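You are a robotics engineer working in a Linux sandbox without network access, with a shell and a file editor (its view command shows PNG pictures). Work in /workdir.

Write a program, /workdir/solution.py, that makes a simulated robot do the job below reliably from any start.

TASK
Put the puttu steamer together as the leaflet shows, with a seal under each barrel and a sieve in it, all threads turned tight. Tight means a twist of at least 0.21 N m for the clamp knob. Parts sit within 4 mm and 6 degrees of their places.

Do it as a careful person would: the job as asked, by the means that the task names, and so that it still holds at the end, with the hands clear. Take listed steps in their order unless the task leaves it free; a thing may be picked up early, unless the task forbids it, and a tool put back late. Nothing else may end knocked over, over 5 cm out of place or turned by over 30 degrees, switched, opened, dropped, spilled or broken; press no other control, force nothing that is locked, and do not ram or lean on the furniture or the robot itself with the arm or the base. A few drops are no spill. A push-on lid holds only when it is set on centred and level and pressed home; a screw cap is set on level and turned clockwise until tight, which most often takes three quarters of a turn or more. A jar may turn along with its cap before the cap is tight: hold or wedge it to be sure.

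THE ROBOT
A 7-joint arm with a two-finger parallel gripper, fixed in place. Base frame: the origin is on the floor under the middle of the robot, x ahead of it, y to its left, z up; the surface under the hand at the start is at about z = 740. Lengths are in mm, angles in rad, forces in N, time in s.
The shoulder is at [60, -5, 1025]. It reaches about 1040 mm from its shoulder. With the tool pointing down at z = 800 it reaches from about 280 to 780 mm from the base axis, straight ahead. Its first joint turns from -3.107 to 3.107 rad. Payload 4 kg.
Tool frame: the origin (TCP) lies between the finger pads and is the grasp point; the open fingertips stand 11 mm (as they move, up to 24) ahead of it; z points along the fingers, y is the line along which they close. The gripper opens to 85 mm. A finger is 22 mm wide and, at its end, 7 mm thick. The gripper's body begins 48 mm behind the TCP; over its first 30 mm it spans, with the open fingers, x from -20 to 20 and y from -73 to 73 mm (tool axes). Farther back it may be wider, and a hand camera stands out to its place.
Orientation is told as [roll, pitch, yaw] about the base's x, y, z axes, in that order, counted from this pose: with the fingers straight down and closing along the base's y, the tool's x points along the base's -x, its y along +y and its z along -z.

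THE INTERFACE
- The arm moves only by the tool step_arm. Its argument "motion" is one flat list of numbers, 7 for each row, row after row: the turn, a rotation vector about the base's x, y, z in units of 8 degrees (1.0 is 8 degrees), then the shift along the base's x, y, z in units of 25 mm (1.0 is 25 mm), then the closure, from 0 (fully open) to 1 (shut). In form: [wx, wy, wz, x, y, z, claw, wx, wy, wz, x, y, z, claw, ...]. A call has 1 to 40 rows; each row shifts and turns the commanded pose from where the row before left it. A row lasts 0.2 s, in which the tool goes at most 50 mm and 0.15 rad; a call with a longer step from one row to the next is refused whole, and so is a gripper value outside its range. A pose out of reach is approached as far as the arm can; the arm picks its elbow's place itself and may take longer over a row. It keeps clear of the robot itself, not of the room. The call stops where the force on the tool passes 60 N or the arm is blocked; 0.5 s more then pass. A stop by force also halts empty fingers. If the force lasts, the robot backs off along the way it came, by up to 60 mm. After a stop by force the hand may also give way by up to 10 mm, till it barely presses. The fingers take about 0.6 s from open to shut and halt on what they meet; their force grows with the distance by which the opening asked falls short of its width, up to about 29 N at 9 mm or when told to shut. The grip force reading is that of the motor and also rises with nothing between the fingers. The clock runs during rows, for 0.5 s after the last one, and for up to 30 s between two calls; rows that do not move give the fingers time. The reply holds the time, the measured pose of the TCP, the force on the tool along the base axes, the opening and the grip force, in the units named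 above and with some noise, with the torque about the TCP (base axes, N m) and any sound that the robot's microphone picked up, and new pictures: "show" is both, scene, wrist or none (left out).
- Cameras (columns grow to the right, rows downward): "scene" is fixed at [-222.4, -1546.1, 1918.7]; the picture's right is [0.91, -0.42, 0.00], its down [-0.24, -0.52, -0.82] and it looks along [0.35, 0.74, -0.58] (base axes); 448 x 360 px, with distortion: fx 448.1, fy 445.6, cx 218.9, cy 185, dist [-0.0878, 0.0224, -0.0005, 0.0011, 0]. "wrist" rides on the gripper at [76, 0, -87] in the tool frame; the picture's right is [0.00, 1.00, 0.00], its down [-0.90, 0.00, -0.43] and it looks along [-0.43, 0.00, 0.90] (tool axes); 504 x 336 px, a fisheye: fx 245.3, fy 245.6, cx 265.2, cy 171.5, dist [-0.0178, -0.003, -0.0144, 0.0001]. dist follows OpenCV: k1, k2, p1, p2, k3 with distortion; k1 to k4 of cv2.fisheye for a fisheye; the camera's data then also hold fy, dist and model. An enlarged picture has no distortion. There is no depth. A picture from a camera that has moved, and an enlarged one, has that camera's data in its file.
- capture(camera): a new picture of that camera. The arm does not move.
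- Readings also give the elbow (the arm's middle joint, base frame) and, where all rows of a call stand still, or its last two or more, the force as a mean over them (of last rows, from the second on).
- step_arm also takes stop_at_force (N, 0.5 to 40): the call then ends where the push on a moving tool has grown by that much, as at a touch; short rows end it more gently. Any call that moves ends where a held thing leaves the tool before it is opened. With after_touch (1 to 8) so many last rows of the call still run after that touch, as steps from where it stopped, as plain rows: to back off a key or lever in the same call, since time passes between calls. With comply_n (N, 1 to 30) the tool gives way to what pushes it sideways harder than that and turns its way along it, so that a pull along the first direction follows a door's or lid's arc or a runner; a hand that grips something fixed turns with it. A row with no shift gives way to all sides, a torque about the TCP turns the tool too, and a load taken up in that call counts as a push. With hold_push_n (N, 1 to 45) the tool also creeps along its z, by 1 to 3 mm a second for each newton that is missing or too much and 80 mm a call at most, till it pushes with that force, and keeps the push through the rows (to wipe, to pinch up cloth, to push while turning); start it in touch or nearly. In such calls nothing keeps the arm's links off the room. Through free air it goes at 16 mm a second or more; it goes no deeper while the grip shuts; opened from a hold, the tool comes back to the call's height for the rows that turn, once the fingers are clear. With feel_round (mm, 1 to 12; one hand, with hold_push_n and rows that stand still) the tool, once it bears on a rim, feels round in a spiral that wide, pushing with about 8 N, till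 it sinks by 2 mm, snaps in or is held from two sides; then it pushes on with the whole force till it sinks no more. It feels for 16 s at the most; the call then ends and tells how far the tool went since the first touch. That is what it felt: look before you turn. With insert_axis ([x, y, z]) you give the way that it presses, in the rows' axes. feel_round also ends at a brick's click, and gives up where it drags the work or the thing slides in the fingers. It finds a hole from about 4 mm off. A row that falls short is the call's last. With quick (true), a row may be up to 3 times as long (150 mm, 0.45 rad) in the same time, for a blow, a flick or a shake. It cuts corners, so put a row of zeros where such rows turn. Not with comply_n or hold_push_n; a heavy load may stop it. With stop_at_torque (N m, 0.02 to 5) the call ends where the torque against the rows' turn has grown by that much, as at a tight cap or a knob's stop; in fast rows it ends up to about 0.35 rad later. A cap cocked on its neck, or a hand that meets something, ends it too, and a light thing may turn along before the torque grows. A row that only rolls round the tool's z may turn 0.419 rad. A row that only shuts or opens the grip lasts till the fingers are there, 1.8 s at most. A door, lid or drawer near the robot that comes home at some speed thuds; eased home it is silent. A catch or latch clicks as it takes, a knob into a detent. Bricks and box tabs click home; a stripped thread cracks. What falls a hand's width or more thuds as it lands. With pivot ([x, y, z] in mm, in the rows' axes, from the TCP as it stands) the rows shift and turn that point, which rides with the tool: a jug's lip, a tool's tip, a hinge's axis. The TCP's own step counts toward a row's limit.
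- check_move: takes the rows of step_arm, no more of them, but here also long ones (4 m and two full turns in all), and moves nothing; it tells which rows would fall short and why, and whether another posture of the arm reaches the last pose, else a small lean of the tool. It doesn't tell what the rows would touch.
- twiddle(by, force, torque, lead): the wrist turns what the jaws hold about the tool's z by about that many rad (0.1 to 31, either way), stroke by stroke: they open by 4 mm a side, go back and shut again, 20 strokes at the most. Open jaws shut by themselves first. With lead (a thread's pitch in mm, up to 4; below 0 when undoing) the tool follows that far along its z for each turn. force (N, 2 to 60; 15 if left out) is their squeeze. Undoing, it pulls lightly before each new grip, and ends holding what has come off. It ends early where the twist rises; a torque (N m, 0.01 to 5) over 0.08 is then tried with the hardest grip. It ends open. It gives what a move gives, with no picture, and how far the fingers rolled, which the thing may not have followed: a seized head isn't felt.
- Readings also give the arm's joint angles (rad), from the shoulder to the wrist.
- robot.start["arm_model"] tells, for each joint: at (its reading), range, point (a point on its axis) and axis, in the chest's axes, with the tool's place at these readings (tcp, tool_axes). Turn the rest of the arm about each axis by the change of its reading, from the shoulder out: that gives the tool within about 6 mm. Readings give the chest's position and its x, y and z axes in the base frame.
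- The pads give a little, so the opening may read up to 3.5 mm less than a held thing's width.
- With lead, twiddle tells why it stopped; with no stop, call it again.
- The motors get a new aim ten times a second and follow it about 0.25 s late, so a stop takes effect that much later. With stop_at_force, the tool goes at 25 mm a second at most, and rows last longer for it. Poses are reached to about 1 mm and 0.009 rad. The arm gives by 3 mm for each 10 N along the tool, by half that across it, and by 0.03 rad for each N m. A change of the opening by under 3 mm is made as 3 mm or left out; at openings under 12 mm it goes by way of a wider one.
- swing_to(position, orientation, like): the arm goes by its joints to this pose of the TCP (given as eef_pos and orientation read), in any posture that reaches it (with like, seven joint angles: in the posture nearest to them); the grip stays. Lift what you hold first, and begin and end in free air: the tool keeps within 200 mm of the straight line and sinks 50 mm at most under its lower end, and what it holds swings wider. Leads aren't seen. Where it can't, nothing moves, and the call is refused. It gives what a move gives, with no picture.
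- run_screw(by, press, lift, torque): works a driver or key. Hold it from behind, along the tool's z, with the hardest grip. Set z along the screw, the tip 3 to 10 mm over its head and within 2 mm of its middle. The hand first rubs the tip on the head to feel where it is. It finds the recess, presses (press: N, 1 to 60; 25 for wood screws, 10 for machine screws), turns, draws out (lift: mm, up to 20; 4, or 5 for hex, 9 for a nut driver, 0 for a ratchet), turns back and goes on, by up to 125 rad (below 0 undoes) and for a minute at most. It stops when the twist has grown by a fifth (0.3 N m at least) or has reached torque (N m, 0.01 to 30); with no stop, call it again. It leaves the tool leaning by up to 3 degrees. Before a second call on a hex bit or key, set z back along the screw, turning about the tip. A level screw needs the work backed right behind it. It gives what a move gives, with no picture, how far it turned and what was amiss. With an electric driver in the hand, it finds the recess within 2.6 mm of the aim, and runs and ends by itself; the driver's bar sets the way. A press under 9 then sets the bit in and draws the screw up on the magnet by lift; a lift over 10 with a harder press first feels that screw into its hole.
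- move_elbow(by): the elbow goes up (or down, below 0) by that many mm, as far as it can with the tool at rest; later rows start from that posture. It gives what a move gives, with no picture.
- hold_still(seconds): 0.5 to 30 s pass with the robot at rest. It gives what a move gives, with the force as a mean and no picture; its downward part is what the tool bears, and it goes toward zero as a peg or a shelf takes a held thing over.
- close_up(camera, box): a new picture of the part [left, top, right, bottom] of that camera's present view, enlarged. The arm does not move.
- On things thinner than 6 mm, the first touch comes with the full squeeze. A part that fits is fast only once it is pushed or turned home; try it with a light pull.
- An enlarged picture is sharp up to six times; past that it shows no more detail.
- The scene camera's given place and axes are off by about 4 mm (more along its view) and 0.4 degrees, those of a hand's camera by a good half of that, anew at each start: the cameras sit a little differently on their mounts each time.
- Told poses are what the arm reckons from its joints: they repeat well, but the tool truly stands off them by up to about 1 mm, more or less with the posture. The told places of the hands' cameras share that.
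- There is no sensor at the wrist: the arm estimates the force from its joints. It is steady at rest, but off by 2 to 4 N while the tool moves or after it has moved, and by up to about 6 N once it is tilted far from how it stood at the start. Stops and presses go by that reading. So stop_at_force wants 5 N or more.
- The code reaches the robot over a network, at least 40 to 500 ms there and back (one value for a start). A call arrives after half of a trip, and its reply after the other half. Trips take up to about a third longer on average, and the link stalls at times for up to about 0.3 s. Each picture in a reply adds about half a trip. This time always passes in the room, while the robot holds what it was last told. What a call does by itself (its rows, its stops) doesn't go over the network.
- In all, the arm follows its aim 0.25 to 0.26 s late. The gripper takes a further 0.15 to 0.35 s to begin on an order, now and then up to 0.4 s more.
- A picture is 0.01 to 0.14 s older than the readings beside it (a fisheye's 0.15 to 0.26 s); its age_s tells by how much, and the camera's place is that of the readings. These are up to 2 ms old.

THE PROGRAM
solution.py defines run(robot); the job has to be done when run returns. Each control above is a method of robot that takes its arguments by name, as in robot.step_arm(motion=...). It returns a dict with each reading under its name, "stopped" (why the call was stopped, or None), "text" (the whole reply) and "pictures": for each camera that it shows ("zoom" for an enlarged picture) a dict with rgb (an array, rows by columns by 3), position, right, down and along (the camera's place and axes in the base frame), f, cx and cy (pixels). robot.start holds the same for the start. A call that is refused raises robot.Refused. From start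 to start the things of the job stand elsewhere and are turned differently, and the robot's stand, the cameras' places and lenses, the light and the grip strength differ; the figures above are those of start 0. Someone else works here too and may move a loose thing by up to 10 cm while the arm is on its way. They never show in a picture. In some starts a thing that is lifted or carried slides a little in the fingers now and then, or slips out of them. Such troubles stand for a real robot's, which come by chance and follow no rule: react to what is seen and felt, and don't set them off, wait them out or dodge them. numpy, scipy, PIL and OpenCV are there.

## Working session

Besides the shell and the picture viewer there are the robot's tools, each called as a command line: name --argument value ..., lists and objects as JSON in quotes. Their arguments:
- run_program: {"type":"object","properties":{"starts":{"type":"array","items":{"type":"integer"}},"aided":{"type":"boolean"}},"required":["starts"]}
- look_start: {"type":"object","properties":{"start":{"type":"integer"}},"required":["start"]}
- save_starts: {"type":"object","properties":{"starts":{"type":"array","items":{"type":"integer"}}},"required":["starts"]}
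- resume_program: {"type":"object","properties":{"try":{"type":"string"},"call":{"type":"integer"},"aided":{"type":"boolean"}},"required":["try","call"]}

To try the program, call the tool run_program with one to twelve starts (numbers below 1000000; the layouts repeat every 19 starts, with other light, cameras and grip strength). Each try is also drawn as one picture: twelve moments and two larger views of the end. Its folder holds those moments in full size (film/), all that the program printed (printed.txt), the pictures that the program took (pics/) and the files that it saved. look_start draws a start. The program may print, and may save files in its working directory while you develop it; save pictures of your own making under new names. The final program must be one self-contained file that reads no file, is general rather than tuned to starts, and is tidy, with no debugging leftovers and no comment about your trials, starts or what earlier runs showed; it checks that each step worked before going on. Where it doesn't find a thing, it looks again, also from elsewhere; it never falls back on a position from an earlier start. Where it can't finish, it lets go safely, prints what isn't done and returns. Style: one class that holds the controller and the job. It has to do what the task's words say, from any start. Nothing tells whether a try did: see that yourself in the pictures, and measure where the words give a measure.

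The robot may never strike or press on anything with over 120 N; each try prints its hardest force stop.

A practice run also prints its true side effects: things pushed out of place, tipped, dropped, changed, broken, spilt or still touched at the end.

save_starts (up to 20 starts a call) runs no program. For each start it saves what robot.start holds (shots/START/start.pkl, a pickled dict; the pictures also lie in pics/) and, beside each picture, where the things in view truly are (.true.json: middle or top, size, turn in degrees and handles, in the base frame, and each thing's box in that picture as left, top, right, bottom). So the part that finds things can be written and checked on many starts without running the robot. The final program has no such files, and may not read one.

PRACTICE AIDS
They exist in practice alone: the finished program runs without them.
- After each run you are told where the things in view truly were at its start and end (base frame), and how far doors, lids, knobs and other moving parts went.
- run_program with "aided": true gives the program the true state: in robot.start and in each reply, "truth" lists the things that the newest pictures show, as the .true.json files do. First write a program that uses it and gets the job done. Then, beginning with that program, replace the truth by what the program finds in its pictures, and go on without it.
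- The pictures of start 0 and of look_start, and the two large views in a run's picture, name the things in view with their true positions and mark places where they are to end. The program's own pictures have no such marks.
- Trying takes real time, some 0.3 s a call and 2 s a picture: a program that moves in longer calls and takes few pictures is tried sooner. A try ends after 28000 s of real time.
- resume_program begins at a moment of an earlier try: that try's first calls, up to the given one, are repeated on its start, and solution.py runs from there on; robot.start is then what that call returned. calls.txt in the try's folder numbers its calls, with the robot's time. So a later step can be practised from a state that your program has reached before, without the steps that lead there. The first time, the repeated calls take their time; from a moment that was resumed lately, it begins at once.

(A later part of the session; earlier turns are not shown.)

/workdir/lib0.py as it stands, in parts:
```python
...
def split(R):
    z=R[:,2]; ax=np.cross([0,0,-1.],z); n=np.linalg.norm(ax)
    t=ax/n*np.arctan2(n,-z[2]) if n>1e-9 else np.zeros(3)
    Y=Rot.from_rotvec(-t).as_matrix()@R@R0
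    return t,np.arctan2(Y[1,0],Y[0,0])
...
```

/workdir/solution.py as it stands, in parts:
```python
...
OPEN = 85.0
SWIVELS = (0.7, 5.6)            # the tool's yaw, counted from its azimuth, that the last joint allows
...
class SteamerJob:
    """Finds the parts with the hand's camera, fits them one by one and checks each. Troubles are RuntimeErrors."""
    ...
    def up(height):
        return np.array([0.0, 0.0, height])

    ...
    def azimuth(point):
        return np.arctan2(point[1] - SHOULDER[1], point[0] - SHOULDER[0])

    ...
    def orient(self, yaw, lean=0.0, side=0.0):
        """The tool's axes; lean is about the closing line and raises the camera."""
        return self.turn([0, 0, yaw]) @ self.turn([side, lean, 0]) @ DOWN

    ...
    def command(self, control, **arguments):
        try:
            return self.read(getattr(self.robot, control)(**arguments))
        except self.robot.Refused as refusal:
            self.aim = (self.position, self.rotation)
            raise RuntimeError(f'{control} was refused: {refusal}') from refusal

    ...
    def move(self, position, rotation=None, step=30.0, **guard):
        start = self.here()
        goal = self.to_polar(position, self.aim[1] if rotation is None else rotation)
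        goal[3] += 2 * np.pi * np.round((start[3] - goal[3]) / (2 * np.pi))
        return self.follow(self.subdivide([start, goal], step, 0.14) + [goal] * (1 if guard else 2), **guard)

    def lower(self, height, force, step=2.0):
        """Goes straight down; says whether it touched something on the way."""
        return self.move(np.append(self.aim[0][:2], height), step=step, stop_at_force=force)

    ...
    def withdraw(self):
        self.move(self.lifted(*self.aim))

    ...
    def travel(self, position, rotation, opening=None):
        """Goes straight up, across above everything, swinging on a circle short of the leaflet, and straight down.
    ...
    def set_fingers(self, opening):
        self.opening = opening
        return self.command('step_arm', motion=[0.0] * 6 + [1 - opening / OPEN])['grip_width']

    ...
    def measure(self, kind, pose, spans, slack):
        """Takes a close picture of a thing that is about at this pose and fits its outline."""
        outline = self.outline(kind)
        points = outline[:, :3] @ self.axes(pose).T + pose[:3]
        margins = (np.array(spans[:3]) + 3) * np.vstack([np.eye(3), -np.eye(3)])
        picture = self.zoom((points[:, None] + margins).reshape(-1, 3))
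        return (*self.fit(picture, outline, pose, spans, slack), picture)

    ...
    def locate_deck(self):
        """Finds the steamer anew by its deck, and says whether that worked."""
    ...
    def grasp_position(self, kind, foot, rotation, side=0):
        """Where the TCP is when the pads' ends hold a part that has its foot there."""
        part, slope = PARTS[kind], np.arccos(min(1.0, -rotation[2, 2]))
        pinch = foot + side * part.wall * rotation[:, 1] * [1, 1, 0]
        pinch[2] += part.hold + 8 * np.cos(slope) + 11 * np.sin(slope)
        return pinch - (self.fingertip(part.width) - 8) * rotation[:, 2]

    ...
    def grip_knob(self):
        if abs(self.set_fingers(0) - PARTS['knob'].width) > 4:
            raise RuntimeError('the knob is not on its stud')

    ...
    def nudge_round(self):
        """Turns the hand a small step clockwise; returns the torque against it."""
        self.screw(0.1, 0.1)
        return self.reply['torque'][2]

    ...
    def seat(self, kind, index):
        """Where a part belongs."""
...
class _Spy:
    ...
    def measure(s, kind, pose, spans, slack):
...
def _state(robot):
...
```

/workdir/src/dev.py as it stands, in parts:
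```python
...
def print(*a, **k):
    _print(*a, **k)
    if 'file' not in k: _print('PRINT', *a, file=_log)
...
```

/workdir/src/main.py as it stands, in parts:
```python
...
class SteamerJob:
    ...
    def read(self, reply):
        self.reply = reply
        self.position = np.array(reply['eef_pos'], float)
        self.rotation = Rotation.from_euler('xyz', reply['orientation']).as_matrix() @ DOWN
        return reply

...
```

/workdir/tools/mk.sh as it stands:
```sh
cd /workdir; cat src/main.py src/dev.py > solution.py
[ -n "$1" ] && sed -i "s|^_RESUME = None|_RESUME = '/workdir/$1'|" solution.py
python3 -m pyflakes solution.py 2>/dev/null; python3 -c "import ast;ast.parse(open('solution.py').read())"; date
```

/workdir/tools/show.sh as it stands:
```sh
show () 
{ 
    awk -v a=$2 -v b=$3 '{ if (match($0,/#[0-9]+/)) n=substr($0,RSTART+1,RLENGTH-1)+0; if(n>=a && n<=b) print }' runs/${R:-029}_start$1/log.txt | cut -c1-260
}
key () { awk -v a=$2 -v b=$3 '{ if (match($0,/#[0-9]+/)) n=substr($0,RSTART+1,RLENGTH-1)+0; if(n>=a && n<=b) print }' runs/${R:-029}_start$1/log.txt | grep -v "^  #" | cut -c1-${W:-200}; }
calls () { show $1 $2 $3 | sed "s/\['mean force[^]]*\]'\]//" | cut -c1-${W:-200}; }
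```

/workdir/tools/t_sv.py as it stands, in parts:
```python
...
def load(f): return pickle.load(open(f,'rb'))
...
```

```bash
cd /workdir; cat runs/039_start19/printed.txt; ls runs/039_start19 | head -30; for s in 19 20 21 22 25 26 27 28 31 32; do tail -1 runs/039_start$s/log.txt | python3 -c "
import sys,ast
L=ast.literal_eval(sys.stdin.read()[4:])
print($s, [(n,c[2],t) for n,c,t in L if n in ('gasket','weight','sieve') or t>1])"; done
```

```text
the fingers missed the lid
the lid is not where it was
the steamer is put together
calls.txt
film
film.png
fits
log.txt
pics
printed.txt
solution.py
state119.pkl
state175.pkl
state227.pkl
state49.pkl
state513.pkl
state530.pkl
state547.pkl
state564.pkl
state581.pkl
state599.pkl
state617.pkl
state635.pkl
state654.pkl
state67.pkl
state673.pkl
state692.pkl
state710.pkl
state788.pkl
state807.pkl
stray_764_lid.pkl
survey16.pkl
survey30.pkl
19 [('gasket', 819.0, 0), ('weight', 852.0, 0), ('sieve', 911.0, 0), ('sieve', 911.0, 0), ('sieve', 911.0, 0)]
20 [('gasket', 819.0, 0), ('weight', 852.0, 0), ('sieve', 911.0, 0), ('sieve', 911.0, 0), ('sieve', 911.0, 0)]
21 [('gasket', 819.0, 0), ('weight', 852.0, 0), ('sieve', 911.0, 0), ('sieve', 911.0, 0), ('sieve', 911.0, 0)]
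22 [('gasket', 819.0, 0), ('weight', 852.0, 0), ('sieve', 911.0, 0), ('sieve', 911.0, 0), ('sieve', 911.0, 0)]
25 [('gasket', 819.0, 0), ('weight', 852.0, 0), ('sieve', 911.0, 0), ('sieve', 911.0, 0), ('sieve', 911.0, 0)]
26 [('gasket', 819.0, 0), ('weight', 852.0, 0), ('sieve', 911.0, 0), ('sieve', 911.0, 0), ('sieve', 911.0, 0)]
27 [('gasket', 819.0, 0), ('weight', 852.0, 0), ('sieve', 911.0, 0), ('sieve', 911.0, 0), ('sieve', 911.0, 0)]
28 [('gasket', 819.0, 0), ('weight', 852.0, 0), ('sieve', 911.0, 0), ('sieve', 911.0, 0), ('sieve', 911.0, 0)]
31 [('gasket', 819.0, 0), ('weight', 852.0, 0), ('sieve', 911.0, 0), ('sieve', 911.0, 0), ('sieve', 911.0, 0)]
32 [('gasket', 819.0, 0), ('weight', 852.0, 0), ('sieve', 911.0, 0), ('sieve', 911.0, 0), ('sieve', 911.0, 0)]
```

```bash
cd /workdir; grep -il "crack" runs/*/log.txt runs/*/printed.txt 2>/dev/null | head; ls src; ls runs | awk -F_ '{print $1}' | uniq -c | tr '\n' ';'; for s in 19 20 21 22 25 26 27 28 31 32; do python3 - <<E
import pickle,glob
f=sorted(glob.glob('runs/039_start$s/fits/*turn_tight_knob.pkl'))
d=pickle.load(open(f[0],'rb'))
if $s==19: print([t for t in d['truth'] if 'knob' in t['name']][0])
print($s,[[ (round(t.get('turn',t.get('turned',0)),0),round(t['centre'][2],1)) for t in pickle.load(open(x,'rb'))['truth'] if 'knob' in t['name'] and abs(t['centre'][0]-pickle.load(open(x,'rb'))['res'][0])+abs(t['centre'][1]-pickle.load(open(x,'rb'))['res'][1])<10] for x in f])
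E
done
```

```text
dev.py
exp1.py
exp2.py
exp3.py
main.py
main_v1.py
main_v2.py
main_v3.py
main_v4.py
main_v5.py
main_v6.py
      1 002;      1 003;      1 004;      1 005;      1 006;      1 007;      1 008;      1 009;      1 010;      1 011;      1 012;      1 013;      1 014;      1 015;      1 016;     12 017;      2 018;      4 019;      4 020;      1 021;      1 022;      1 023;      4 024;      1 025;      1 026;     12 027;      6 028;     12 029;      1 030;      1 031;      1 032;      1 033;      8 034;      8 035;     10 036;     10 037;     12 038;     10 039;{'name': 'clamp knob', 'centre': [505.0, -21.0, 840.0], 'size': [30.0, 30.0, 22.0], 'yaw': 16.0, 'tilt': 0, 'foot_top_z': [829.0, 851.0]}
19 [[], [], [(0, 840.0)], [], [], [(0, 840.0)]]
20 [[(0, 840.0)], [], [], [(0, 840.0)], [], []]
21 [[], [], [(0, 840.0)], [], [], [(0, 840.0)]]
22 [[], [], [(0, 840.0)], [], [], [(0, 840.0)]]
25 [[], [(0, 840.0)], [], [], [(0, 840.0)], []]
26 [[], [(0, 840.0)], [], [], [(0, 840.0)], []]
27 [[], [(0, 840.0)], [], [], [(0, 840.0)], []]
28 [[], [(0, 840.0)], [], [], [(0, 840.0)], []]
31 [[], [(0, 840.0)], [], [], [(0, 840.0)], []]
32 [[], [], [(0, 840.0)], [], [], [(0, 840.0)]]
```

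```bash
cd /workdir; for f in src/exp*.py; do echo "=== $f"; head -50 $f; done | head -150; ls /workdir /workdir/*.md 2>/dev/null
```

```text
=== src/exp1.py

def run(robot):
    spy = _Spy(robot)
    s = SteamerJob(spy); print(robot.start['arm_model'] and [(j['range']) for j in robot.start['arm_model']['joints']] if 'joints' in robot.start['arm_model'] else robot.start['arm_model'])
    for az, sw in ((-0.9, 3.14), (-0.9, 1.57), (0.9, 4.71)):
        s.follow(s.subdivide([s.here(), np.array([az, 340, 1000, sw, 0, 0])], 40, .14))
        for r, z in ((300, 1000), (300, 900), (270, 900), (270, 810), (250, 810), (235, 810), (220, 810), (220, 900), (205, 900), (205, 810), (340, 900)):
            g = np.array([az, r, z, sw, 0, 0])
            try: s.follow(s.subdivide([s.here(), g], 30, .14) + [g] * 2)
            except RuntimeError as e: print('STOP', str(e)[:100])
            print(sw, r, z, (s.to_polar(s.position, s.rotation) - g)[1:], np.array(s.reply['joint angles']), [l[:80] for l in s.reply['text'].split('\n') if 'short' in l or 'near' in l])
        s.follow(s.subdivide([s.here(), np.array([az, 340, 1000, sw, 0, 0])], 40, .14))
=== src/exp2.py


# ======================= experiment: tipped parts =======================
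def _views(j, spy, target, tag):
    out = []
    for sw, lean in ((np.pi, 0), (np.pi - 2.1, 0), (np.pi + 2.1, 0), (np.pi, 0.44), (np.pi - 1, -0.3)):
        v = j.view_pose(np.array(target, float), 220, sw, lean)
        if v is None: continue
        j.opening = OPEN
        try:
            j.travel(*v)
        except RuntimeError as e:
            print('view', e); continue
        p = j.snap(); out.append((sw, lean, p, spy.truth, j.position, j.rotation))
    _pk.dump(dict(views=out, state={k: v for k, v in j.__dict__.items() if k != 'robot'}, target=target), open(f'stray_{tag}.pkl', 'wb'))

def run(robot):
    global CARRY
    CARRY = TABLE + 75
    spy = _Spy(robot); j = SteamerJob(spy); spy.job = j
    rng = np.random.default_rng(int(abs(robot.start['eef_pos'][0]) * 10))
    try:
        pictures = j.survey(); j.calibrate(); j.detect(pictures)
        before = list(j.loose)
        used = []
        for kind, lean in (('knob', 1.3), ('knob', 1.0), ('weight', 1.2), ('lid', 1.4), ('lid', 1.0), ('sieve', 0.5), ('sieve', 0.15), ('barrel', 0.6), ('seal', 1.2)):
            try:
                thing = min([t for t in j.loose if t.kind == kind and any(t is b for b in before)], key=lambda t: abs(j.radius(t.pose) - 500))
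                j.pick(thing)
                obs = j.obstacles(); best = None
                for spot in j.spots:
                    for sw in (np.pi, np.pi - .8, np.pi + .8):
                        R = j.orient(j.azimuth(spot) + sw, lean)
                        pos = j.sunk(j.bulk(j.load.width, j.load), spot, R, rng.uniform(40, 70))
                        if j.reachable(pos, R) and j.reachable(pos + j.up(100), R):
                            room = j.gaps(np.array([spot]), obs).min() + rng.uniform(0, 10)
                            if best is None or room > best[0]: best = (room, j.lifted(pos, R), R, spot)
                j.travel(best[1], best[2]); j.release(OPEN); j.robot.hold_still(seconds=2); j.move(j.aim[0] + j.up(100))
                j.loose.append(Record(kind='lid', pose=np.append(best[3] + [0, 0, 30], [0, 0, 0]), score=0)); used.append((kind, best[3]))
            except RuntimeError as e:
                print('EXP', kind, e)
                if j.load: j.release(OPEN)
        j.loose = before
        j.opening = OPEN
        tr = {}
        osnap = j.snap
        def snap():
            p = osnap()
            for t in spy.truth: tr[t['name'], tuple(np.round(np.array(t['centre']) / 6))] = t
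            return p
=== src/exp3.py


# ======================= experiment: forced drops =======================
_P = {'gasket': 0, 'deck': 0, 'knob': 0.35, 'weight': 0.6, 'seal': 0.15, 'barrel': 0.4, 'sieve': 0.4, 'lid': 0.4}
_SEED = 2
_run0 = run
def run(robot):
    rng = np.random.default_rng(_SEED + int(abs(robot.start['eef_pos'][0]) * 10))
    done = set(); of = SteamerJob.follow
    def follow(s, way, **guard):
        key = s.load and (s.load.kind, s.fitted[s.load.kind])
        if key and key not in done and _sys._getframe(2).f_code.co_name == 'sight_seat' and _sys._getframe(1).f_code.co_name == 'travel':
            done.add(key)
            if rng.random() < _P[key[0]]:
                k = min(int(rng.integers(2, 22)), len(way) - 3); rows = []
                for i, polar in enumerate(way[:k + 3]):
                    p, R = s.from_polar(polar)
                    rows += [*Rotation.from_matrix(R @ s.aim[1].T).as_rotvec() / np.radians(8), *(p - s.aim[0]) / 25, 1.0 if i < k else 1 - (s.load.width + 8) / OPEN]
                    s.aim = (p, R)
                s.command('step_arm', motion=[float(v) for v in rows]); s.track(True, False)
                print('DROP', key, f'#{s.robot.n}', k, 'of', len(way), s.position, file=_log)
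                s.set_fingers(0)
                if not s.holding(): raise RuntimeError(f'(forced) the {s.load.kind} left the fingers')
                raise RuntimeError('(forced) still held')
        return of(s, way, **guard)
    SteamerJob.follow = follow
    def tighten(s): s.tight = True; s.locate_deck()
    SteamerJob.tighten = tighten
    _run0(robot)
/workdir:
cal4.npy
exp.py
lib0.py
pics
runs
shots
solution.py
src
start0
tools
v
```

```bash
cd /workdir; for s in 20 21 22; do grep "^TIGHTEN\|INSTALL.*knob\|TWISTS" runs/039_start$s/log.txt | cut -c1-110; done; . tools/show.sh; R=039; W=170; n=$(grep "^TIGHTEN" runs/039_start22/log.txt | sed 's/.*#\([0-9]*\).*/\1/'); calls 22 $((n-48)) $n; sed -n "${n}p" runs/039_start22/calls.txt
```

```text
INSTALL #163 t396.5 ('knob',)
INSTALL #219 t555.8 ('knob',)
INSTALL #271 t698.4 ('knob',)
TWISTS 53 0.12 [-0.05  0.18  0.11  0.16  0.3   0.14  0.08  0.13  0.16  0.31  0.33  0.31]
TWISTS 43 0.16 [ 0.16  0.02  0.14  0.06  0.2  -0.07  0.11  0.14  0.23  0.23  0.5   0.32]
TWISTS 45 0.14 [-0.03  0.07  0.01 -0.02 -0.11  0.04  0.14  0.22  0.16  0.37  0.31  0.25]
TWISTS 8 0.12 [0.22 0.3  0.18 0.26 0.11 0.18 0.26 0.39]
TWISTS 10 0.14 [0.19 0.13 0.26 0.24 0.28 0.05 0.27 0.21 0.12 0.29]
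TWISTS 4 0.15 [0.37 0.32 0.3  0.23]
TIGHTEN #576 t1128.7 ()
INSTALL #129 t329.6 ('knob',)
INSTALL #185 t486.7 ('knob',)
INSTALL #237 t640.9 ('knob',)
TWISTS 55 -0.02 [-0.01  0.13  0.1   0.33  0.11  0.02  0.28  0.21  0.26  0.29  0.04  0.4 ]
TWISTS 41 -0.08 [ 0.25  0.2   0.13  0.17  0.15  0.04  0.04  0.07 -0.01  0.25  0.35  0.53]
TWISTS 50 -0.05 [ 0.08  0.05  0.    0.18  0.14  0.27  0.28  0.24 -0.01  0.26  0.34  0.22]
TWISTS 4 -0.05 [0.29 0.32 0.28 0.35]
TWISTS 6 -0.07 [0.01 0.23 0.27 0.37 0.17 0.43]
TWISTS 10 -0.03 [ 0.18  0.25  0.24 -0.01  0.1   0.41  0.26  0.2   0.16  0.25]
TIGHTEN #541 t1098.3 ()
INSTALL #123 t276.4 ('knob',)
INSTALL #179 t415.8 ('knob',)
INSTALL #231 t548.9 ('knob',)
TWISTS 47 -0.01 [-0.08 -0.05 -0.03 -0.    0.07  0.1   0.14  0.12  0.15  0.36  0.37  0.37]
TWISTS 38 -0.06 [0.17 0.15 0.12 0.07 0.2  0.24 0.26 0.21 0.2  0.21 0.11 0.2 ]
TWISTS 42 -0.07 [-0.02  0.08  0.11  0.11  0.14  0.21  0.26  0.22  0.17  0.21  0.34  0.33]
TWISTS 11 0.0 [0.11 0.04 0.06 0.22 0.34 0.18 0.16 0.02 0.18 0.3  0.37]
TWISTS 10 -0.01 [0.12 0.2  0.26 0.24 0.14 0.12 0.14 0.34 0.22 0.37]
TWISTS 4 -0.03 [0.33 0.28 0.35 0.31]
TIGHTEN #511 t850.0 ()
  #463 t794.7 rows24  p[343.5, -513.9, 906.6] F[-0.1, 1.1, 2.0] T0.11 w42.4 j7 2.124 e[115, -314, 1300] 
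FIT 038_turn_tight_knob #464 share 0.82 at [ 343.83 -514.67  829.  ] d [-0.07 -1.41  0.  ] [0. 0. 0.] 
  #465 t796.0 rows3  p[343.4, -514.7, 882.2] F[-0.5, 1.8, 1.4] T0.08 w42.4 j7 2.112 e[117, -321, 1291] 
  #466 t797.9 rows7 {'stop_at_force': 9} p[344.0, -515.1, 856.5] F[0.7, 2.5, 1.8] T0.11 w42.4 j7 2.1 e[120, -328, 1282] 
  #467 t798.7 rows1  p[343.8, -515.1, 856.4] F[1.2, 1.9, 1.7] T0.11 w42.4 j7 2.014 e[122, -326, 1284] 
  #468 t799.5 rows1  p[343.6, -515.1, 856.2] F[1.8, 1.5, 0.9] T0.08 w42.4 j7 1.93 e[125, -324, 1286] 
  #469 t800.2 rows1  p[344.5, -514.9, 856.8] F[1.5, 1.9, 1.1] T-0.06 w42.4 j7 1.827 e[126, -323, 1286] 
  #470 t801.0 rows1  p[343.7, -515.3, 856.2] F[0.5, 1.5, 1.0] T-0.03 w42.4 j7 1.74 e[128, -322, 1287] 
  #471 t801.7 rows1  p[344.0, -515.1, 856.4] F[-0.3, 1.8, -0.1] T-0.05 w42.4 j7 1.658 e[131, -320, 1289] 
  #472 t802.5 rows1  p[344.2, -515.1, 856.3] F[2.5, 0.9, 1.0] T-0.04 w42.4 j7 1.567 e[135, -317, 1291] 
  #473 t803.3 rows1  p[344.0, -515.1, 856.2] F[1.5, 1.4, 0.5] T-0.05 w42.4 j7 1.48 e[138, -315, 1292] 
  #474 t804.0 rows1  p[343.8, -515.1, 856.0] F[1.5, 1.1, 1.0] T-0.07 w42.4 j7 1.395 e[141, -313, 1294] 
  #475 t805.7 rows1  p[343.6, -514.6, 856.0] F[-0.2, 4.0, 0.5] T0.02 w29.2 j7 1.395 e[140, -313, 1295] 
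  #476 t806.4 rows1  p[343.6, -514.6, 856.0] F[-1.2, 3.5, 0.2] T0.11 w29.6 j7 1.314 e[143, -311, 1296] 
  #477 t807.2 rows1  p[343.6, -514.6, 856.0] F[-2.2, 4.3, 1.3] T0.19 w29.6 j7 1.232 e[147, -309, 1297] 
  #478 t808.0 rows1  p[343.0, -514.7, 856.1] F[-2.3, 5.9, 1.1] T0.25 w29.6 j7 1.147 e[150, -307, 1298] 
  #479 t808.7 rows1  p[342.3, -514.7, 856.1] F[-4.7, 5.1, 1.1] T0.23 w30.0 j7 1.059 e[153, -305, 1300] 
  #480 t809.5 rows1  p[343.9, -514.7, 856.3] F[-2.0, 4.5, 0.0] T0.13 w30.0 j7 0.969 e[158, -302, 1301] 
  #481 t810.2 rows1  p[344.4, -514.7, 856.3] F[-0.9, 3.9, 0.0] T0.11 w29.6 j7 0.878 e[162, -300, 1302] 
  #482 t811.0 rows1  p[343.4, -514.6, 856.4] F[-2.2, 4.2, 1.0] T0.13 w29.2 j7 0.794 e[164, -298, 1303] 
  #483 t811.8 rows1  p[344.1, -514.6, 856.4] F[-1.9, 4.2, 0.4] T0.33 w29.2 j7 0.712 e[168, -295, 1304] 
  #484 t812.5 rows1  p[344.4, -514.8, 856.4] F[-1.1, 4.3, 0.2] T0.21 w29.2 j7 0.634 e[171, -294, 1304] 
  #485 t813.3 rows1  p[344.1, -514.7, 856.4] F[1.0, 4.7, 0.8] T0.36 w29.6 j7 0.543 e[174, -291, 1307] 
  #486 t814.5 rows1  p[344.0, -515.1, 856.5] F[1.5, 1.5, -0.5] T0.01 w41.6 j7 0.534 e[174, -291, 1306] 
TWISTS 10 -0.01 [0.12 0.2  0.26 0.24 0.14 0.12 0.14 0.34 0.22 0.37]
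  #487 t815.8 rows4  p[343.6, -514.6, 912.5] F[-0.6, 2.1, 1.8] T-0.17 w41.6 j7 0.536 e[164, -277, 1324] 
  #488 t819.0 rows11  p[365.1, -394.2, 1005.4] F[0.4, 1.9, 1.7] T-0.28 w85.2 j7 -0.075 e[109, -99, 1431] 
FIT 039_locate_deck_deck #489 share 0.74 at [ 374.5  -405.1   824.59] d [ 0.02 -0.31  0.59] [-0.39 -0.35  0.14] err [-0.32 -0.72  0.59]
  #490 t820.3 rows2  p[365.1, -394.2, 1005.3] F[0.5, 1.8, 1.7] T-0.26 w85.2 j7 -0.075 e[109, -100, 1431] 
  #491 t826.7 rows26  p[484.1, -377.5, 907.5] F[0.2, 2.1, 2.5] T-0.07 w42.4 j7 2.082 e[200, -278, 1308] 
FIT 040_turn_tight_knob #492 share 0.68 at [ 484.49 -375.88  829.  ] d [0.83 1.2  0.  ] [0. 0. 0.] err [-0.51  0.12  0.  ]
  #493 t828.0 rows3  p[484.3, -375.7, 882.4] F[1.2, 0.2, 1.2] T-0.03 w42.4 j7 2.065 e[204, -283, 1301] 
  #494 t830.0 rows7 {'stop_at_force': 9} p[485.2, -376.4, 857.3] F[0.6, 1.7, -0.1] T0.09 w42.4 j7 2.051 e[209, -290, 1291] 
  #495 t830.7 rows1  p[484.7, -375.8, 857.2] F[0.3, 1.0, 0.9] T0.07 w42.4 j7 1.969 e[211, -287, 1293] 
  #496 t831.5 rows1  p[484.5, -376.1, 856.9] F[0.3, 2.1, 0.3] T0.05 w42.4 j7 1.881 e[213, -283, 1296] 
  #497 t832.2 rows1  p[485.2, -376.1, 857.2] F[-0.1, 2.3, 0.5] T-0.1 w42.4 j7 1.78 e[214, -283, 1296] 
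  #498 t833.0 rows1  p[485.1, -376.2, 857.6] F[-0.1, 2.5, 0.6] T-0.11 w42.4 j7 1.702 e[216, -280, 1298] 
  #499 t833.8 rows1  p[485.1, -376.3, 857.6] F[0.2, 2.2, 0.8] T-0.04 w42.4 j7 1.611 e[218, -276, 1300] 
  #500 t834.5 rows1  p[484.9, -376.3, 857.8] F[0.8, 2.2, 0.8] T0.0 w42.4 j7 1.527 e[220, -273, 1302] 
  #501 t835.3 rows1  p[484.7, -376.3, 857.5] F[1.0, 2.2, 1.0] T-0.13 w42.4 j7 1.44 e[223, -270, 1304] 
  #502 t836.0 rows1  p[484.9, -376.0, 857.4] F[0.2, 1.0, 0.0] T0.03 w42.4 j7 1.353 e[225, -266, 1305] 
  #503 t838.0 rows1  p[484.8, -375.9, 857.3] F[-1.8, 1.2, 0.4] T0.26 w30.0 j7 1.351 e[225, -266, 1306] 
  #504 t838.7 rows1  p[484.2, -377.0, 857.0] F[-1.2, -0.8, 0.4] T0.3 w30.0 j7 1.276 e[227, -263, 1308] 
  #505 t839.5 rows1  p[485.4, -375.9, 857.3] F[-2.1, 0.8, 1.0] T0.25 w29.6 j7 1.189 e[231, -260, 1308] 
  #506 t840.2 rows1  p[485.4, -375.9, 857.5] F[-0.2, 0.9, 1.0] T0.32 w29.2 j7 1.096 e[233, -255, 1312] 
  #507 t841.7 rows1  p[485.6, -375.8, 857.7] F[2.7, 0.7, 0.7] T0.28 w29.2 j7 1.016 e[235, -252, 1313] 
  #508 t844.3 rows1  p[486.8, -375.2, 857.6] F[-1.2, 1.6, 1.1] T0.0 w42.4 j7 1.009 e[236, -252, 1312] 
TWISTS 4 -0.03 [0.33 0.28 0.35 0.31]
  #509 t845.6 rows4  p[484.6, -376.3, 912.3] F[1.1, 2.6, 1.5] T-0.06 w42.4 j7 1.037 e[223, -238, 1331] 
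  #510 t850.0 rows16  p[365.7, -393.8, 1004.7] F[-0.4, 3.4, 0.7] T-0.32 w85.2 j7 -0.042 e[114, -96, 1431] 
FIT 041_locate_deck_deck #511 share 0.78 at [ 374.65 -405.2   824.52] d [ 0.14 -0.1   0.52] [-0.35 -0.36 -0.18] err [-0.17 -0.86  0.52]
TIGHTEN #511 t850.0 ()
PLAN_GRASP #511 t850.0 ('weight', 359, array([3.27, 0.3 ]), 0)
511 850.1 s close_up
```

```bash
cd /workdir; grep -l twiddle runs/*/calls.txt | head; grep -h -i "twiddle\|rolled" runs/00*/printed.txt runs/01[0-6]*/printed.txt 2>/dev/null | cut -c1-260 | head -30; cat > src/exp4.py <<'E'


# ======================= experiment: knob torque =======================
def run(robot):
    spy = _Spy(robot)
    s = SteamerJob.__new__(SteamerJob); s.__dict__.update(_state(robot)); s.robot = spy; spy.job = s
    out = open('knob.txt', 'w', buffering=1)
    def yaw(knob):
        for cam in ('wrist', 'scene'):
            t = [t for t in spy.capture(camera=cam)['truth'] if 'knob' in t['name'] and np.hypot(*(np.array(t['centre'][:2]) - knob[:2])) < 10]
            if t: return t[0]['yaw']
    def still(n=6):
        T = [s.command('step_arm', motion=[0.0] * 6 + [1 - s.opening / OPEN])['torque'][2] for _ in range(n)]
        return np.array(T)
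    for index in range(3):
        s.locate_deck()
        knob = s.seat('knob', index) + [0, 0, 1, 0, 0, 0]
        rotation = s.orient(s.azimuth(knob) + SWIVELS[1])
        s.travel(s.grasp_position('knob', knob[:3], rotation) + s.up(50), rotation, 42)
        knob, share, _ = s.measure('knob', knob, [5, 5, 0, 0, 0, 0], [5, 5, 0, 0, 0, 0])
        position = s.grasp_position('knob', knob[:3], rotation)
        s.move(position + s.up(26), rotation); s.lower(position[2], 9, step=5)
        print('KNOB', index, 'yaw', yaw(knob), 'free', np.array([s.nudge_round() for _ in range(6)]), 'still', still(), file=out)
        s.grip_knob(); print('grip', s.reply['grip_force'], s.reply['grip_width'], still(), file=out)
        for k in range(14):
            T = s.nudge_round(); w = s.reply['grip_width']; F = s.reply['ft_force']
            print(k, 'T', T, 'w', w, 'F', F, 'still', still(4), 'yaw', yaw(knob), 'j7', s.reply['joint angles'][6], [l for l in s.reply['text'].split('\n') if 'sound' in l], file=out)
        s.set_fingers(42); print('open', still(), 'yaw', yaw(knob), file=out)
        for torque in (0.25, 0.32, 0.45):
            r = s.command('twiddle', by=1.5, force=60, torque=torque, lead=1.25); s.aim = (s.position, s.rotation)
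            print('twiddle', torque, [l for l in r['text'].split('\n') if not l.startswith(('clock','eef','orien','ft_','joint','elbow','chest'))], 'yaw', yaw(knob), file=out)
        s.opening = 42; s.withdraw()
E
bash tools/mk.sh 'runs/039_start22/state*.pkl'; cat src/exp4.py >> solution.py
```

```text
runs/010_start4/calls.txt
runs/011_start4/calls.txt
tw t 133.2 p [436.3 -70.2 862.2] o [-0.005, 0.002, 0.569] F [1.4, 0.3, 0.9] T [-0.04, 0.16, 0.09] w 44.9 0.1 ['mean force: [1.36, 0.27, 0.86]', 'fingers rolled: 6.283', 'strokes: 3']
tw t 167.1 p [436.6 -70.  861.3] o [-0.014, 0.002, 0.558] F [0.7, 0.8, 1.0] T [0.01, 0.05, 0.12] w 44.9 0.1 ['mean force: [0.63, 0.58, 1.04]', 'fingers rolled: 6.283', 'strokes: 4']
tw t 200.3 p [436.5 -69.4 860.3] o [-0.016, 0.007, 0.56] F [1.3, 0.9, 1.3] T [-0.05, 0.0, 0.12] w 44.9 0.0 ['mean force: [1.26, 0.76, 1.42]', 'fingers rolled: 6.283', 'strokes: 3']
tw t 233.1 p [436.6 -69.7 859.2] o [-0.017, 0.014, 0.562] F [-0.2, -1.1, 2.1] T [0.29, -0.15, -0.04] w 44.9 0.0 ['mean force: [0.19, -1.18, 2.08]', 'fingers rolled: 6.283', 'strokes: 3']
tw t 265.8 p [436.5 -69.9 858.4] o [-0.009, 0.018, 0.576] F [0.0, -0.2, 0.6] T [0.18, -0.06, 0.07] w 44.6 0.0 ['mean force: [0.58, -0.46, 0.85]', 'fingers rolled: 6.283', 'strokes: 3']
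tw t 298.2 p [436.2 -70.4 857.3] o [-0.001, 0.019, 0.573] F [0.1, 0.6, 1.5] T [-0.19, -0.15, 0.01] w 44.6 0.1 ['mean force: [0.41, 0.33, 1.56]', 'fingers rolled: 6.283', 'strokes: 3']
tw t 325.9 p [436.  -70.5 857.2] o [0.016, 0.003, 1.824] F [0.2, 0.4, 0.8] T [0.14, -0.14, 0.01] w 43.9 0.2 ['mean force: [0.14, 0.31, 0.78]', 'fingers rolled: 1.257', 'strokes: 3', 'stopped: the twist at the wrist rose to the torque asked for']
fingers rolled: 1.257
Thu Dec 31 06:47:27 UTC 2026
```

resume_program --try "039_start22" --call 511 --aided true

```text
start 22: the program ran to its end; ended at 1258 s after 421 calls; force stops 0; side effects: none; picture: runs/040_start22/film.png
truly, at the start (base frame, mm): boiler gasket middle [174.0, -608.0, 744.0], turned 133.0 degrees; nozzle deck middle [714.0, -258.0, 755.0], turned 137.0 degrees; vent weight middle [258.0, -298.0, 756.0], turned -141.0 degrees; nozzle seal middle [364.0, -149.0, 744.0], turned 74.0 degrees; puttu barrel middle [525.0, -72.0, 808.0], turned 174.0 degrees; barrel sieve middle [14.0, -691.0, 792.0], turned -32.0 degrees; barrel lid middle [103.0, -469.0, 756.0], turned -125.0 degrees; nozzle seal middle [595.0, 13.0, 744.0], turned 30.0 degrees; puttu barrel middle [815.0, -36.0, 808.0], turned -108.0 degrees; barrel sieve middle [141.0, -875.0, 792.0], turned 89.0 degrees; barrel lid middle [-159.0, -699.0, 756.0], turned 58.0 degrees; nozzle seal middle [469.0, -210.0, 744.0], turned 22.0 degrees; puttu barrel middle [686.0, 57.0, 808.0], turned 53.0 degrees; barrel sieve middle [324.0, -842.0, 792.0], turned 7.0 degrees; barrel lid middle [-75.0, -653.0, 756.0], turned 21.0 degrees; clamp knob middle [29.0, -563.0, 751.0], turned -138.0 degrees
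truly, at the end (base frame, mm): boiler gasket middle [375.0, -406.0, 819.0], turned -165.0 degrees; nozzle deck middle [389.0, -403.0, 839.0], turned 102.0 degrees; vent weight middle [258.0, -298.0, 756.0], turned -141.0 degrees; nozzle seal middle [364.0, -149.0, 744.0], turned 74.0 degrees; puttu barrel middle [525.0, -72.0, 808.0], turned 174.0 degrees; barrel sieve middle [14.0, -691.0, 792.0], turned -32.0 degrees; barrel lid middle [103.0, -469.0, 756.0], turned -125.0 degrees; nozzle seal middle [595.0, 13.0, 744.0], turned 30.0 degrees; puttu barrel middle [815.0, -36.0, 808.0], turned -108.0 degrees; barrel sieve middle [141.0, -875.0, 792.0], turned 89.0 degrees; barrel lid middle [-159.0, -699.0, 756.0], turned 58.0 degrees; nozzle seal middle [469.0, -210.0, 744.0], turned 22.0 degrees; puttu barrel middle [686.0, 57.0, 808.0], turned 53.0 degrees; barrel sieve middle [324.0, -842.0, 792.0], turned 7.0 degrees; barrel lid middle [-75.0, -653.0, 756.0], turned 21.0 degrees; clamp knob middle [487.0, -383.0, 840.0], turned -123.0 degrees
```

```bash
cd /workdir; cat runs/040_start22/knob.txt | cut -c1-260; echo; cat runs/011_start4/printed.txt | tail -40 | cut -c1-230
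```

```text
KNOB 0 yaw None free [ 0.18  0.07  0.08 -0.04 -0.18 -0.17] still [-0.18 -0.17 -0.16 -0.17 -0.17 -0.17]
grip 24.6 29.6 [-0.07  0.   -0.03 -0.05  0.   -0.02]
0 T 0.2 w 30.0 F [-1.7, 1.7, 0.0] still [ 0.08  0.03 -0.04 -0.05] yaw None j7 1.443 []
1 T 0.12 w 30.0 F [0.7, 4.8, -0.9] still [ 0.06 -0.02 -0.01 -0.09] yaw None j7 1.344 []
2 T 0.05 w 29.6 F [-1.8, 2.0, -0.3] still [-0.01 -0.07 -0.12 -0.15] yaw None j7 1.262 []
3 T 0.13 w 29.2 F [-0.2, 3.6, 2.5] still [ 0.09 -0.06 -0.05 -0.15] yaw None j7 1.187 []
4 T 0.05 w 29.6 F [-2.0, 4.3, 2.8] still [ 0.    0.03 -0.1  -0.09] yaw None j7 1.105 []
5 T 0.28 w 29.6 F [-1.7, 4.7, 2.2] still [ 0.32  0.13  0.12 -0.03] yaw None j7 1.026 []
6 T 0.31 w 29.6 F [-2.5, 6.9, 1.5] still [ 0.32  0.19 -0.07  0.13] yaw None j7 0.949 []
7 T 0.15 w 30.0 F [-2.4, 7.1, 0.3] still [0.19 0.21 0.   0.16] yaw None j7 0.867 []
8 T 0.14 w 30.0 F [-2.2, 7.4, -0.3] still [ 0.15  0.15  0.07 -0.14] yaw None j7 0.787 []
9 T 0.02 w 29.6 F [-0.5, 7.5, -1.0] still [ 0.   -0.15  0.01 -0.08] yaw None j7 0.7 []
10 T -0.04 w 29.2 F [1.8, 5.7, 0.9] still [ 0.05 -0.13  0.02  0.06] yaw None j7 0.62 []
11 T 0.38 w 29.2 F [-1.0, 4.3, -0.4] still [0.39 0.02 0.22 0.33] yaw None j7 0.543 []
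12 T 0.29 w 29.6 F [0.6, 5.1, -1.3] still [0.32 0.2  0.29 0.14] yaw None j7 0.464 []
13 T 0.2 w 30.0 F [2.0, 4.3, -0.5] still [ 0.   -0.03 -0.09  0.01] yaw None j7 0.384 []
open [-0.14 -0.14 -0.14 -0.14 -0.14 -0.14] yaw None
twiddle 0.25 ['mean force: [0.72, 2.23, 1.19]', 'torque: [-0.3, 0.15, 0.04]', 'grip_width: 45.6', 'grip_force: 0.0', 'fingers rolled: 1.501', 'strokes: 3'] yaw None
twiddle 0.32 ['mean force: [-0.29, 1.96, 0.68]', 'torque: [-0.16, -0.11, -0.02]', 'grip_width: 44.4', 'grip_force: 0.0', 'fingers rolled: 0.017', 'strokes: 2', 'stopped: the twist at the wrist rose to the torque asked for'] yaw None
twiddle 0.45 ['mean force: [1.95, 1.06, 0.24]', 'torque: [-0.03, 0.27, -0.07]', 'grip_width: 44.0', 'grip_force: 0.0', 'fingers rolled: 1.501', 'strokes: 2'] yaw None
KNOB 1 yaw -160.0 free [ 0.   -0.06 -0.07 -0.05 -0.07 -0.18] still [-0.17 -0.16 -0.16 -0.16 -0.16 -0.16]
grip 24.3 29.6 [ 0.05 -0.1  -0.14 -0.19 -0.18 -0.17]
0 T 0.05 w 30.0 F [-1.8, 1.9, 2.5] still [-0.05 -0.12 -0.15 -0.15] yaw -160.0 j7 1.354 []
1 T 0.03 w 30.0 F [-1.7, 4.7, 1.0] still [-0.14 -0.19 -0.24 -0.27] yaw -160.0 j7 1.262 []
2 T 0.04 w 29.6 F [-2.2, 1.5, 2.6] still [-0.08 -0.13 -0.27 -0.16] yaw None j7 1.175 []
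3 T 0.05 w 29.6 F [-0.9, 1.4, 1.1] still [-0.02 -0.15 -0.08 -0.15] yaw None j7 1.089 []
4 T 0.24 w 29.6 F [1.6, 3.2, 2.2] still [ 0.12  0.03  0.18 -0.04] yaw None j7 0.991 []
5 T 0.32 w 29.6 F [1.0, 2.0, 1.0] still [ 0.33  0.13  0.   -0.06] yaw None j7 0.908 []
6 T 0.23 w 30.0 F [4.4, 0.2, 0.4] still [ 0.26  0.1  -0.06  0.01] yaw None j7 0.82 []
7 T 0.25 w 30.0 F [0.5, 3.0, 0.8] still [0.17 0.07 0.07 0.1 ] yaw None j7 0.731 []
8 T 0.13 w 29.6 F [-0.5, 2.5, 0.4] still [ 0.11  0.09 -0.05 -0.19] yaw None j7 0.639 []
9 T 0.09 w 29.2 F [0.1, 0.9, -0.5] still [-0.12 -0.22 -0.25  0.05] yaw None j7 0.553 []
10 T 0.4 w 29.2 F [-0.3, 1.5, -1.8] still [ 0.26 -0.02  0.25  0.09] yaw None j7 0.473 []
11 T 0.31 w 29.6 F [0.9, 1.1, -1.3] still [0.1  0.04 0.07 0.19] yaw None j7 0.387 []
12 T 0.24 w 29.6 F [0.4, 0.8, -0.3] still [ 0.14 -0.04  0.11  0.  ] yaw None j7 0.304 []
13 T 0.11 w 30.0 F [0.7, 0.3, -1.2] still [ 0.11  0.12 -0.09 -0.05] yaw None j7 0.216 []
open [-0.11 -0.1  -0.1  -0.11 -0.1  -0.1 ] yaw None
twiddle 0.25 ['mean force: [0.65, 2.74, 0.77]', 'torque: [-0.3, -0.07, -0.09]', 'grip_width: 45.2', 'grip_force: 0.1', 'fingers rolled: 0.017', 'strokes: 2', 'stopped: the twist at the wrist rose to the torque asked for'] yaw None
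twiddle 0.32 ['mean force: [1.16, 1.67, 2.16]', 'torque: [-0.19, 0.12, -0.01]', 'grip_width: 45.2', 'grip_force: 0.0', 'fingers rolled: 0.297', 'strokes: 2', 'stopped: the twist at the wrist rose to the torque asked for'] yaw None
twiddle 0.45 ['mean force: [-0.67, 3.08, 1.91]', 'torque: [-0.24, -0.22, -0.17]', 'grip_width: 44.0', 'grip_force: 0.0', 'fingers rolled: 1.501', 'strokes: 2'] yaw None
KNOB 2 yaw -115.0 free [ 0.04  0.09  0.03  0.07  0.   -0.09] still [-0.08 -0.09 -0.09 -0.08 -0.08 -0.09]
grip 24.5 29.6 [-0.1  -0.09 -0.11 -0.1  -0.05 -0.1 ]
0 T 0.26 w 29.6 F [-0.2, 1.5, 2.4] still [0.09 0.04 0.01 0.06] yaw -117.0 j7 1.56 []
1 T 0.25 w 29.6 F [-0.2, 1.9, 0.8] still [ 0.19  0.04 -0.09  0.12] yaw -118.0 j7 1.473 []
2 T 0.17 w 30.0 F [-1.5, 0.0, 0.6] still [ 0.04 -0.01  0.    0.03] yaw -118.0 j7 1.386 []
3 T 0.1 w 30.0 F [-0.5, 0.6, 1.3] still [ 0.   -0.02 -0.01 -0.09] yaw -118.0 j7 1.295 []
4 T -0.07 w 29.6 F [3.3, 2.0, 0.9] still [-0.16 -0.12 -0.16 -0.15] yaw -118.0 j7 1.213 []
5 T 0.01 w 29.2 F [0.6, 1.7, 0.0] still [-0.16 -0.13 -0.14 -0.18] yaw -118.0 j7 1.129 []
6 T 0.33 w 29.2 F [-1.2, -0.2, 0.3] still [ 0.05  0.02  0.15 -0.17] yaw -118.0 j7 1.044 []
7 T 0.26 w 29.6 F [2.7, 1.3, 0.0] still [0.18 0.05 0.05 0.  ] yaw -122.0 j7 0.962 []
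8 T 0.12 w 29.6 F [2.7, 1.4, 0.8] still [ 0.01 -0.01 -0.03 -0.04] yaw -122.0 j7 0.876 []
9 T 0.11 w 30.0 F [-1.5, 2.5, 1.1] still [ 0.02  0.03 -0.05  0.01] yaw -122.0 j7 0.789 []
10 T 0.15 w 30.0 F [-0.2, -0.1, -1.2] still [ 0.18  0.03 -0.01 -0.23] yaw -122.0 j7 0.702 []
11 T 0.08 w 29.6 F [-0.8, 1.6, -0.9] still [ 0.08 -0.07 -0.18 -0.14] yaw -122.0 j7 0.616 []
12 T 0.05 w 29.6 F [-0.3, 0.8, -0.4] still [ 0.01  0.02 -0.2  -0.15] yaw -122.0 j7 0.531 []
13 T 0.17 w 29.6 F [0.1, 1.1, 0.0] still [0.22 0.06 0.08 0.16] yaw -122.0 j7 0.45 []
open [0.03 0.04 0.03 0.02 0.04 0.03] yaw -122.0
twiddle 0.25 ['mean force: [1.02, 1.79, 2.19]', 'torque: [-0.19, 0.07, -0.21]', 'grip_width: 44.4', 'grip_force: 0.1', 'fingers rolled: 0.035', 'strokes: 2', 'stopped: the twist at the wrist rose to the torque asked for'] yaw -122.0
twiddle 0.32 ['mean force: [-0.64, 0.99, 1.12]', 'torque: [0.05, -0.23, -0.07]', 'grip_width: 44.0', 'grip_force: 0.1', 'fingers rolled: 1.501', 'strokes: 2'] yaw -123.0
twiddle 0.45 ['mean force: [-0.09, 2.09, 0.66]', 'torque: [-0.14, -0.22, -0.09]', 'grip_width: 45.6', 'grip_force: 0.2', 'fingers rolled: 0.838', 'strokes: 2', 'stopped: the twist at the wrist rose to the torque asked for'] yaw -123.0

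tw t 233.1 p [436.6 -69.7 859.2] o [-0.017, 0.014, 0.562] F [-0.2, -1.1, 2.1] T [0.29, -0.15, -0.04] w 44.9 0.0 ['mean force: [0.19, -1.18, 2.08]', 'fingers rolled: 6.283', 'strokes: 3']
29.626893043518066
tw t 265.8 p [436.5 -69.9 858.4] o [-0.009, 0.018, 0.576] F [0.0, -0.2, 0.6] T [0.18, -0.06, 0.07] w 44.6 0.0 ['mean force: [0.58, -0.46, 0.85]', 'fingers rolled: 6.283', 'strokes: 3']
63.46061706542969
tw t 298.2 p [436.2 -70.4 857.3] o [-0.001, 0.019, 0.573] F [0.1, 0.6, 1.5] T [-0.19, -0.15, 0.01] w 44.6 0.1 ['mean force: [0.41, 0.33, 1.56]', 'fingers rolled: 6.283', 'strokes: 3']
95.74173641204834
tw t 325.9 p [436.  -70.5 857.2] o [0.016, 0.003, 1.824] F [0.2, 0.4, 0.8] T [0.14, -0.14, 0.01] w 43.9 0.2 ['mean force: [0.14, 0.31, 0.78]', 'fingers rolled: 1.257', 'strokes: 3', 'stopped: the twist at the wrist rose to the tor
119.8377537727356
clock: 325.9
eef_pos: [436.0, -70.5, 857.2]
orientation: [0.016, 0.003, 1.824]
ft_force: [0.2, 0.4, 0.8]
mean force: [0.14, 0.31, 0.78]
torque: [0.14, -0.14, 0.01]
grip_width: 43.9
grip_force: 0.2
joint angles: [0.133, 0.463, 0.426, 1.997, -0.258, 0.747, -0.871]
elbow: [248.9, 19.1, 1400.0]
chest position: [-0.1, 0.1, 1024.8]
chest axes: [[1.0, 0.0, 0.0], [0.0, 1.0, 0.0], [0.0, 0.0, 1.0]]
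fingers rolled: 1.257
strokes: 3
stopped: the twist at the wrist rose to the torque asked for
grip t 329.1 p [436.1 -70.5 857.4] o [0.014, 0.003, 1.826] F [0.2, 0.0, 0.8] T [0.17, -0.23, 0.02] w 29.7 41.7 ['mean force: [0.02, 0.15, 1.23]']
turn t 330.6 p [436.  -70.5 857.4] o [0.012, 0.002, 1.798] F [0.8, 0.3, 1.8] T [0.16, 0.02, 0.11] w 29.7 42.2 ['mean force: [0.6, 0.4, 2.17]']
turn t 332.1 p [436.  -70.5 857.4] o [0.013, 0.002, 1.763] F [0.6, -0.1, 3.7] T [0.22, 0.07, 0.18] w 29.7 42.2 ['mean force: [1.31, -0.6, 2.61]']
turn t 333.6 p [436.  -70.5 857.4] o [0.013, 0.0, 1.738] F [2.4, -0.8, 1.5] T [0.21, 0.16, 0.23] w 29.7 41.9 ['mean force: [1.58, -0.92, 1.99]']
turn t 335.3 p [436.  -70.4 857.4] o [0.012, 0.002, 1.707] F [1.7, -1.0, 0.8] T [0.21, -0.17, 0.22] w 29.7 42.0 ['mean force: [0.81, -0.7, 1.16]']
turn t 336.9 p [436.  -70.3 857.4] o [0.011, 0.002, 1.674] F [2.6, 0.1, 1.7] T [0.01, 0.2, 0.14] w 29.7 41.8 ['mean force: [1.77, 0.32, 2.24]']
turn t 338.4 p [436.  -70.2 857.4] o [0.012, 0.003, 1.649] F [0.7, -0.3, 0.7] T [0.17, 0.02, 0.15] w 29.7 41.4 ['mean force: [0.11, -0.1, 1.41]']
turn t 339.9 p [435.9 -70.2 857.4] o [0.012, 0.004, 1.616] F [-0.9, 2.0, 2.3] T [-0.11, 0.0, 0.22] w 29.7 41.6 ['mean force: [-0.41, 1.24, 1.3]']
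turn t 341.4 p [435.9 -70.2 857.4] o [0.01, 0.003, 1.587] F [0.0, 2.0, 1.2] T [-0.23, -0.19, 0.25] w 29.7 41.9 ['mean force: [0.02, 2.02, 1.87]']
```

```bash
cd /workdir; python3 - <<'E'
import pickle,glob
for r in sorted(glob.glob('runs/039_start*')):
    out=[]
    for l in open(r+'/log.txt'):
        if l.startswith('TIGHTEN'): out.append(l.split()[1])
        if l.startswith('TWISTS'): out.append(max(map(float,l.split('[')[1].strip(']\n').split())))
    print(r,out)
E
sed -i 's/for torque in (0.25, 0.32, 0.45):/for torque in ():/; s/for k in range(14):/for k in range(20):/; s/still(4)/still(1)/' src/exp4.py; bash tools/mk.sh 'runs/039_start26/state*.pkl'; cat src/exp4.py >> solution.py
```

```text
runs/039_start19 [0.44, 0.36, 0.53, 0.45, 0.46, 0.51, '#513']
runs/039_start20 [0.33, 0.5, 0.37, 0.39, 0.29, 0.37, '#576']
runs/039_start21 [0.4, 0.53, 0.34, 0.35, 0.43, 0.41, '#541']
runs/039_start22 [0.37, 0.26, 0.34, 0.37, 0.37, 0.35, '#511']
runs/039_start25 [0.4, 0.39, 0.44, 0.51, 0.56, 0.49, '#558']
runs/039_start26 [0.6, 0.47, 0.37, 0.43, 0.64, 0.77, '#506']
runs/039_start27 [0.39, 0.42, 0.64, 0.65, 0.5, 0.75, '#529']
runs/039_start28 [0.44, 0.33, 0.51, 0.5, 0.67, 0.41, '#530']
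runs/039_start31 [0.45, 0.41, 0.56, 0.46, 0.58, 0.54, '#516']
runs/039_start32 [0.47, 0.45, 0.65, 0.57, 0.41, 0.58, '#531']
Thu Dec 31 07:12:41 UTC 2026
```

resume_program --try "039_start26" --call 506 --aided true

```text
start 26: the program crashed; ended at 961 s after 214 calls; force stops 0; side effects: pt knob0 is still touched; picture: runs/041_start26/film.png
truly, at the start (base frame, mm): boiler gasket middle [457.0, -452.0, 744.0], turned 1.0 degrees; nozzle deck middle [461.0, 130.0, 755.0], turned -82.0 degrees; vent weight middle [272.0, -102.0, 756.0], turned 147.0 degrees; nozzle seal middle [263.0, 286.0, 744.0], turned -155.0 degrees; puttu barrel middle [273.0, 201.0, 808.0], turned -131.0 degrees; barrel sieve middle [483.0, -761.0, 792.0], turned 140.0 degrees; barrel lid middle [489.0, -613.0, 756.0], turned 44.0 degrees; nozzle seal middle [274.0, 44.0, 744.0], turned -105.0 degrees; puttu barrel middle [727.0, 159.0, 808.0], turned 115.0 degrees; barrel sieve middle [310.0, -638.0, 792.0], turned -172.0 degrees; barrel lid middle [343.0, -759.0, 756.0], turned -154.0 degrees; nozzle seal middle [437.0, 403.0, 744.0], turned -41.0 degrees; puttu barrel middle [588.0, 336.0, 808.0], turned -24.0 degrees; barrel sieve middle [739.0, -431.0, 792.0], turned 103.0 degrees; barrel lid middle [269.0, -488.0, 756.0], turned -61.0 degrees; clamp knob middle [253.0, -305.0, 751.0], turned 69.0 degrees
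truly, at the end (base frame, mm): boiler gasket middle [448.0, -161.0, 819.0], turned -18.0 degrees; nozzle deck middle [459.0, -151.0, 839.0], turned 134.0 degrees; vent weight middle [272.0, -102.0, 756.0], turned 147.0 degrees; nozzle seal middle [263.0, 286.0, 744.0], turned -155.0 degrees; puttu barrel middle [273.0, 201.0, 808.0], turned -131.0 degrees; barrel sieve middle [483.0, -761.0, 792.0], turned 140.0 degrees; barrel lid middle [489.0, -613.0, 756.0], turned 44.0 degrees; nozzle seal middle [274.0, 44.0, 744.0], turned -105.0 degrees; puttu barrel middle [727.0, 159.0, 808.0], turned 115.0 degrees; barrel sieve middle [310.0, -638.0, 792.0], turned -172.0 degrees; barrel lid middle [343.0, -759.0, 756.0], turned -154.0 degrees; nozzle seal middle [437.0, 403.0, 744.0], turned -41.0 degrees; puttu barrel middle [588.0, 336.0, 808.0], turned -24.0 degrees; barrel sieve middle [739.0, -431.0, 792.0], turned 103.0 degrees; barrel lid middle [269.0, -488.0, 756.0], turned -61.0 degrees; clamp knob middle [476.0, -271.0, 840.0], turned 64.0 degrees
Traceback (most recent call last):
  File "solution.py", line 1525, in run
    T = s.nudge_round(); w = s.reply['grip_width']; F = s.reply['ft_force']
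  File "solution.py", line 1255, in nudge_round
    self.screw(0.1, 0.1)
    ~~~~~~~~~~^^^^^^^^^^
  File "solution.py", line 1228, in screw
    self.follow(self.subdivide([start, start - [0, 0, PITCH * angle / (2 * np.pi), angle, 0, 0]], 30, step), **guard)
    ~~~~~~~~~~~^^^^^^^^^^^^^^^^^^^^^^^^^^^^^^^^^^^^^^^^^^^^^^^^^^^^^^^^^^^^^^^^^^^^^^^^^^^^^^^^^^^^^^^^^^^^^^^^^^^^^^
  File "solution.py", line 340, in follow
    raise RuntimeError(stopped or 'the arm fell short')
RuntimeError: stopped in row 1: the held thing left the tool; the commanded pose is now the measured one
```

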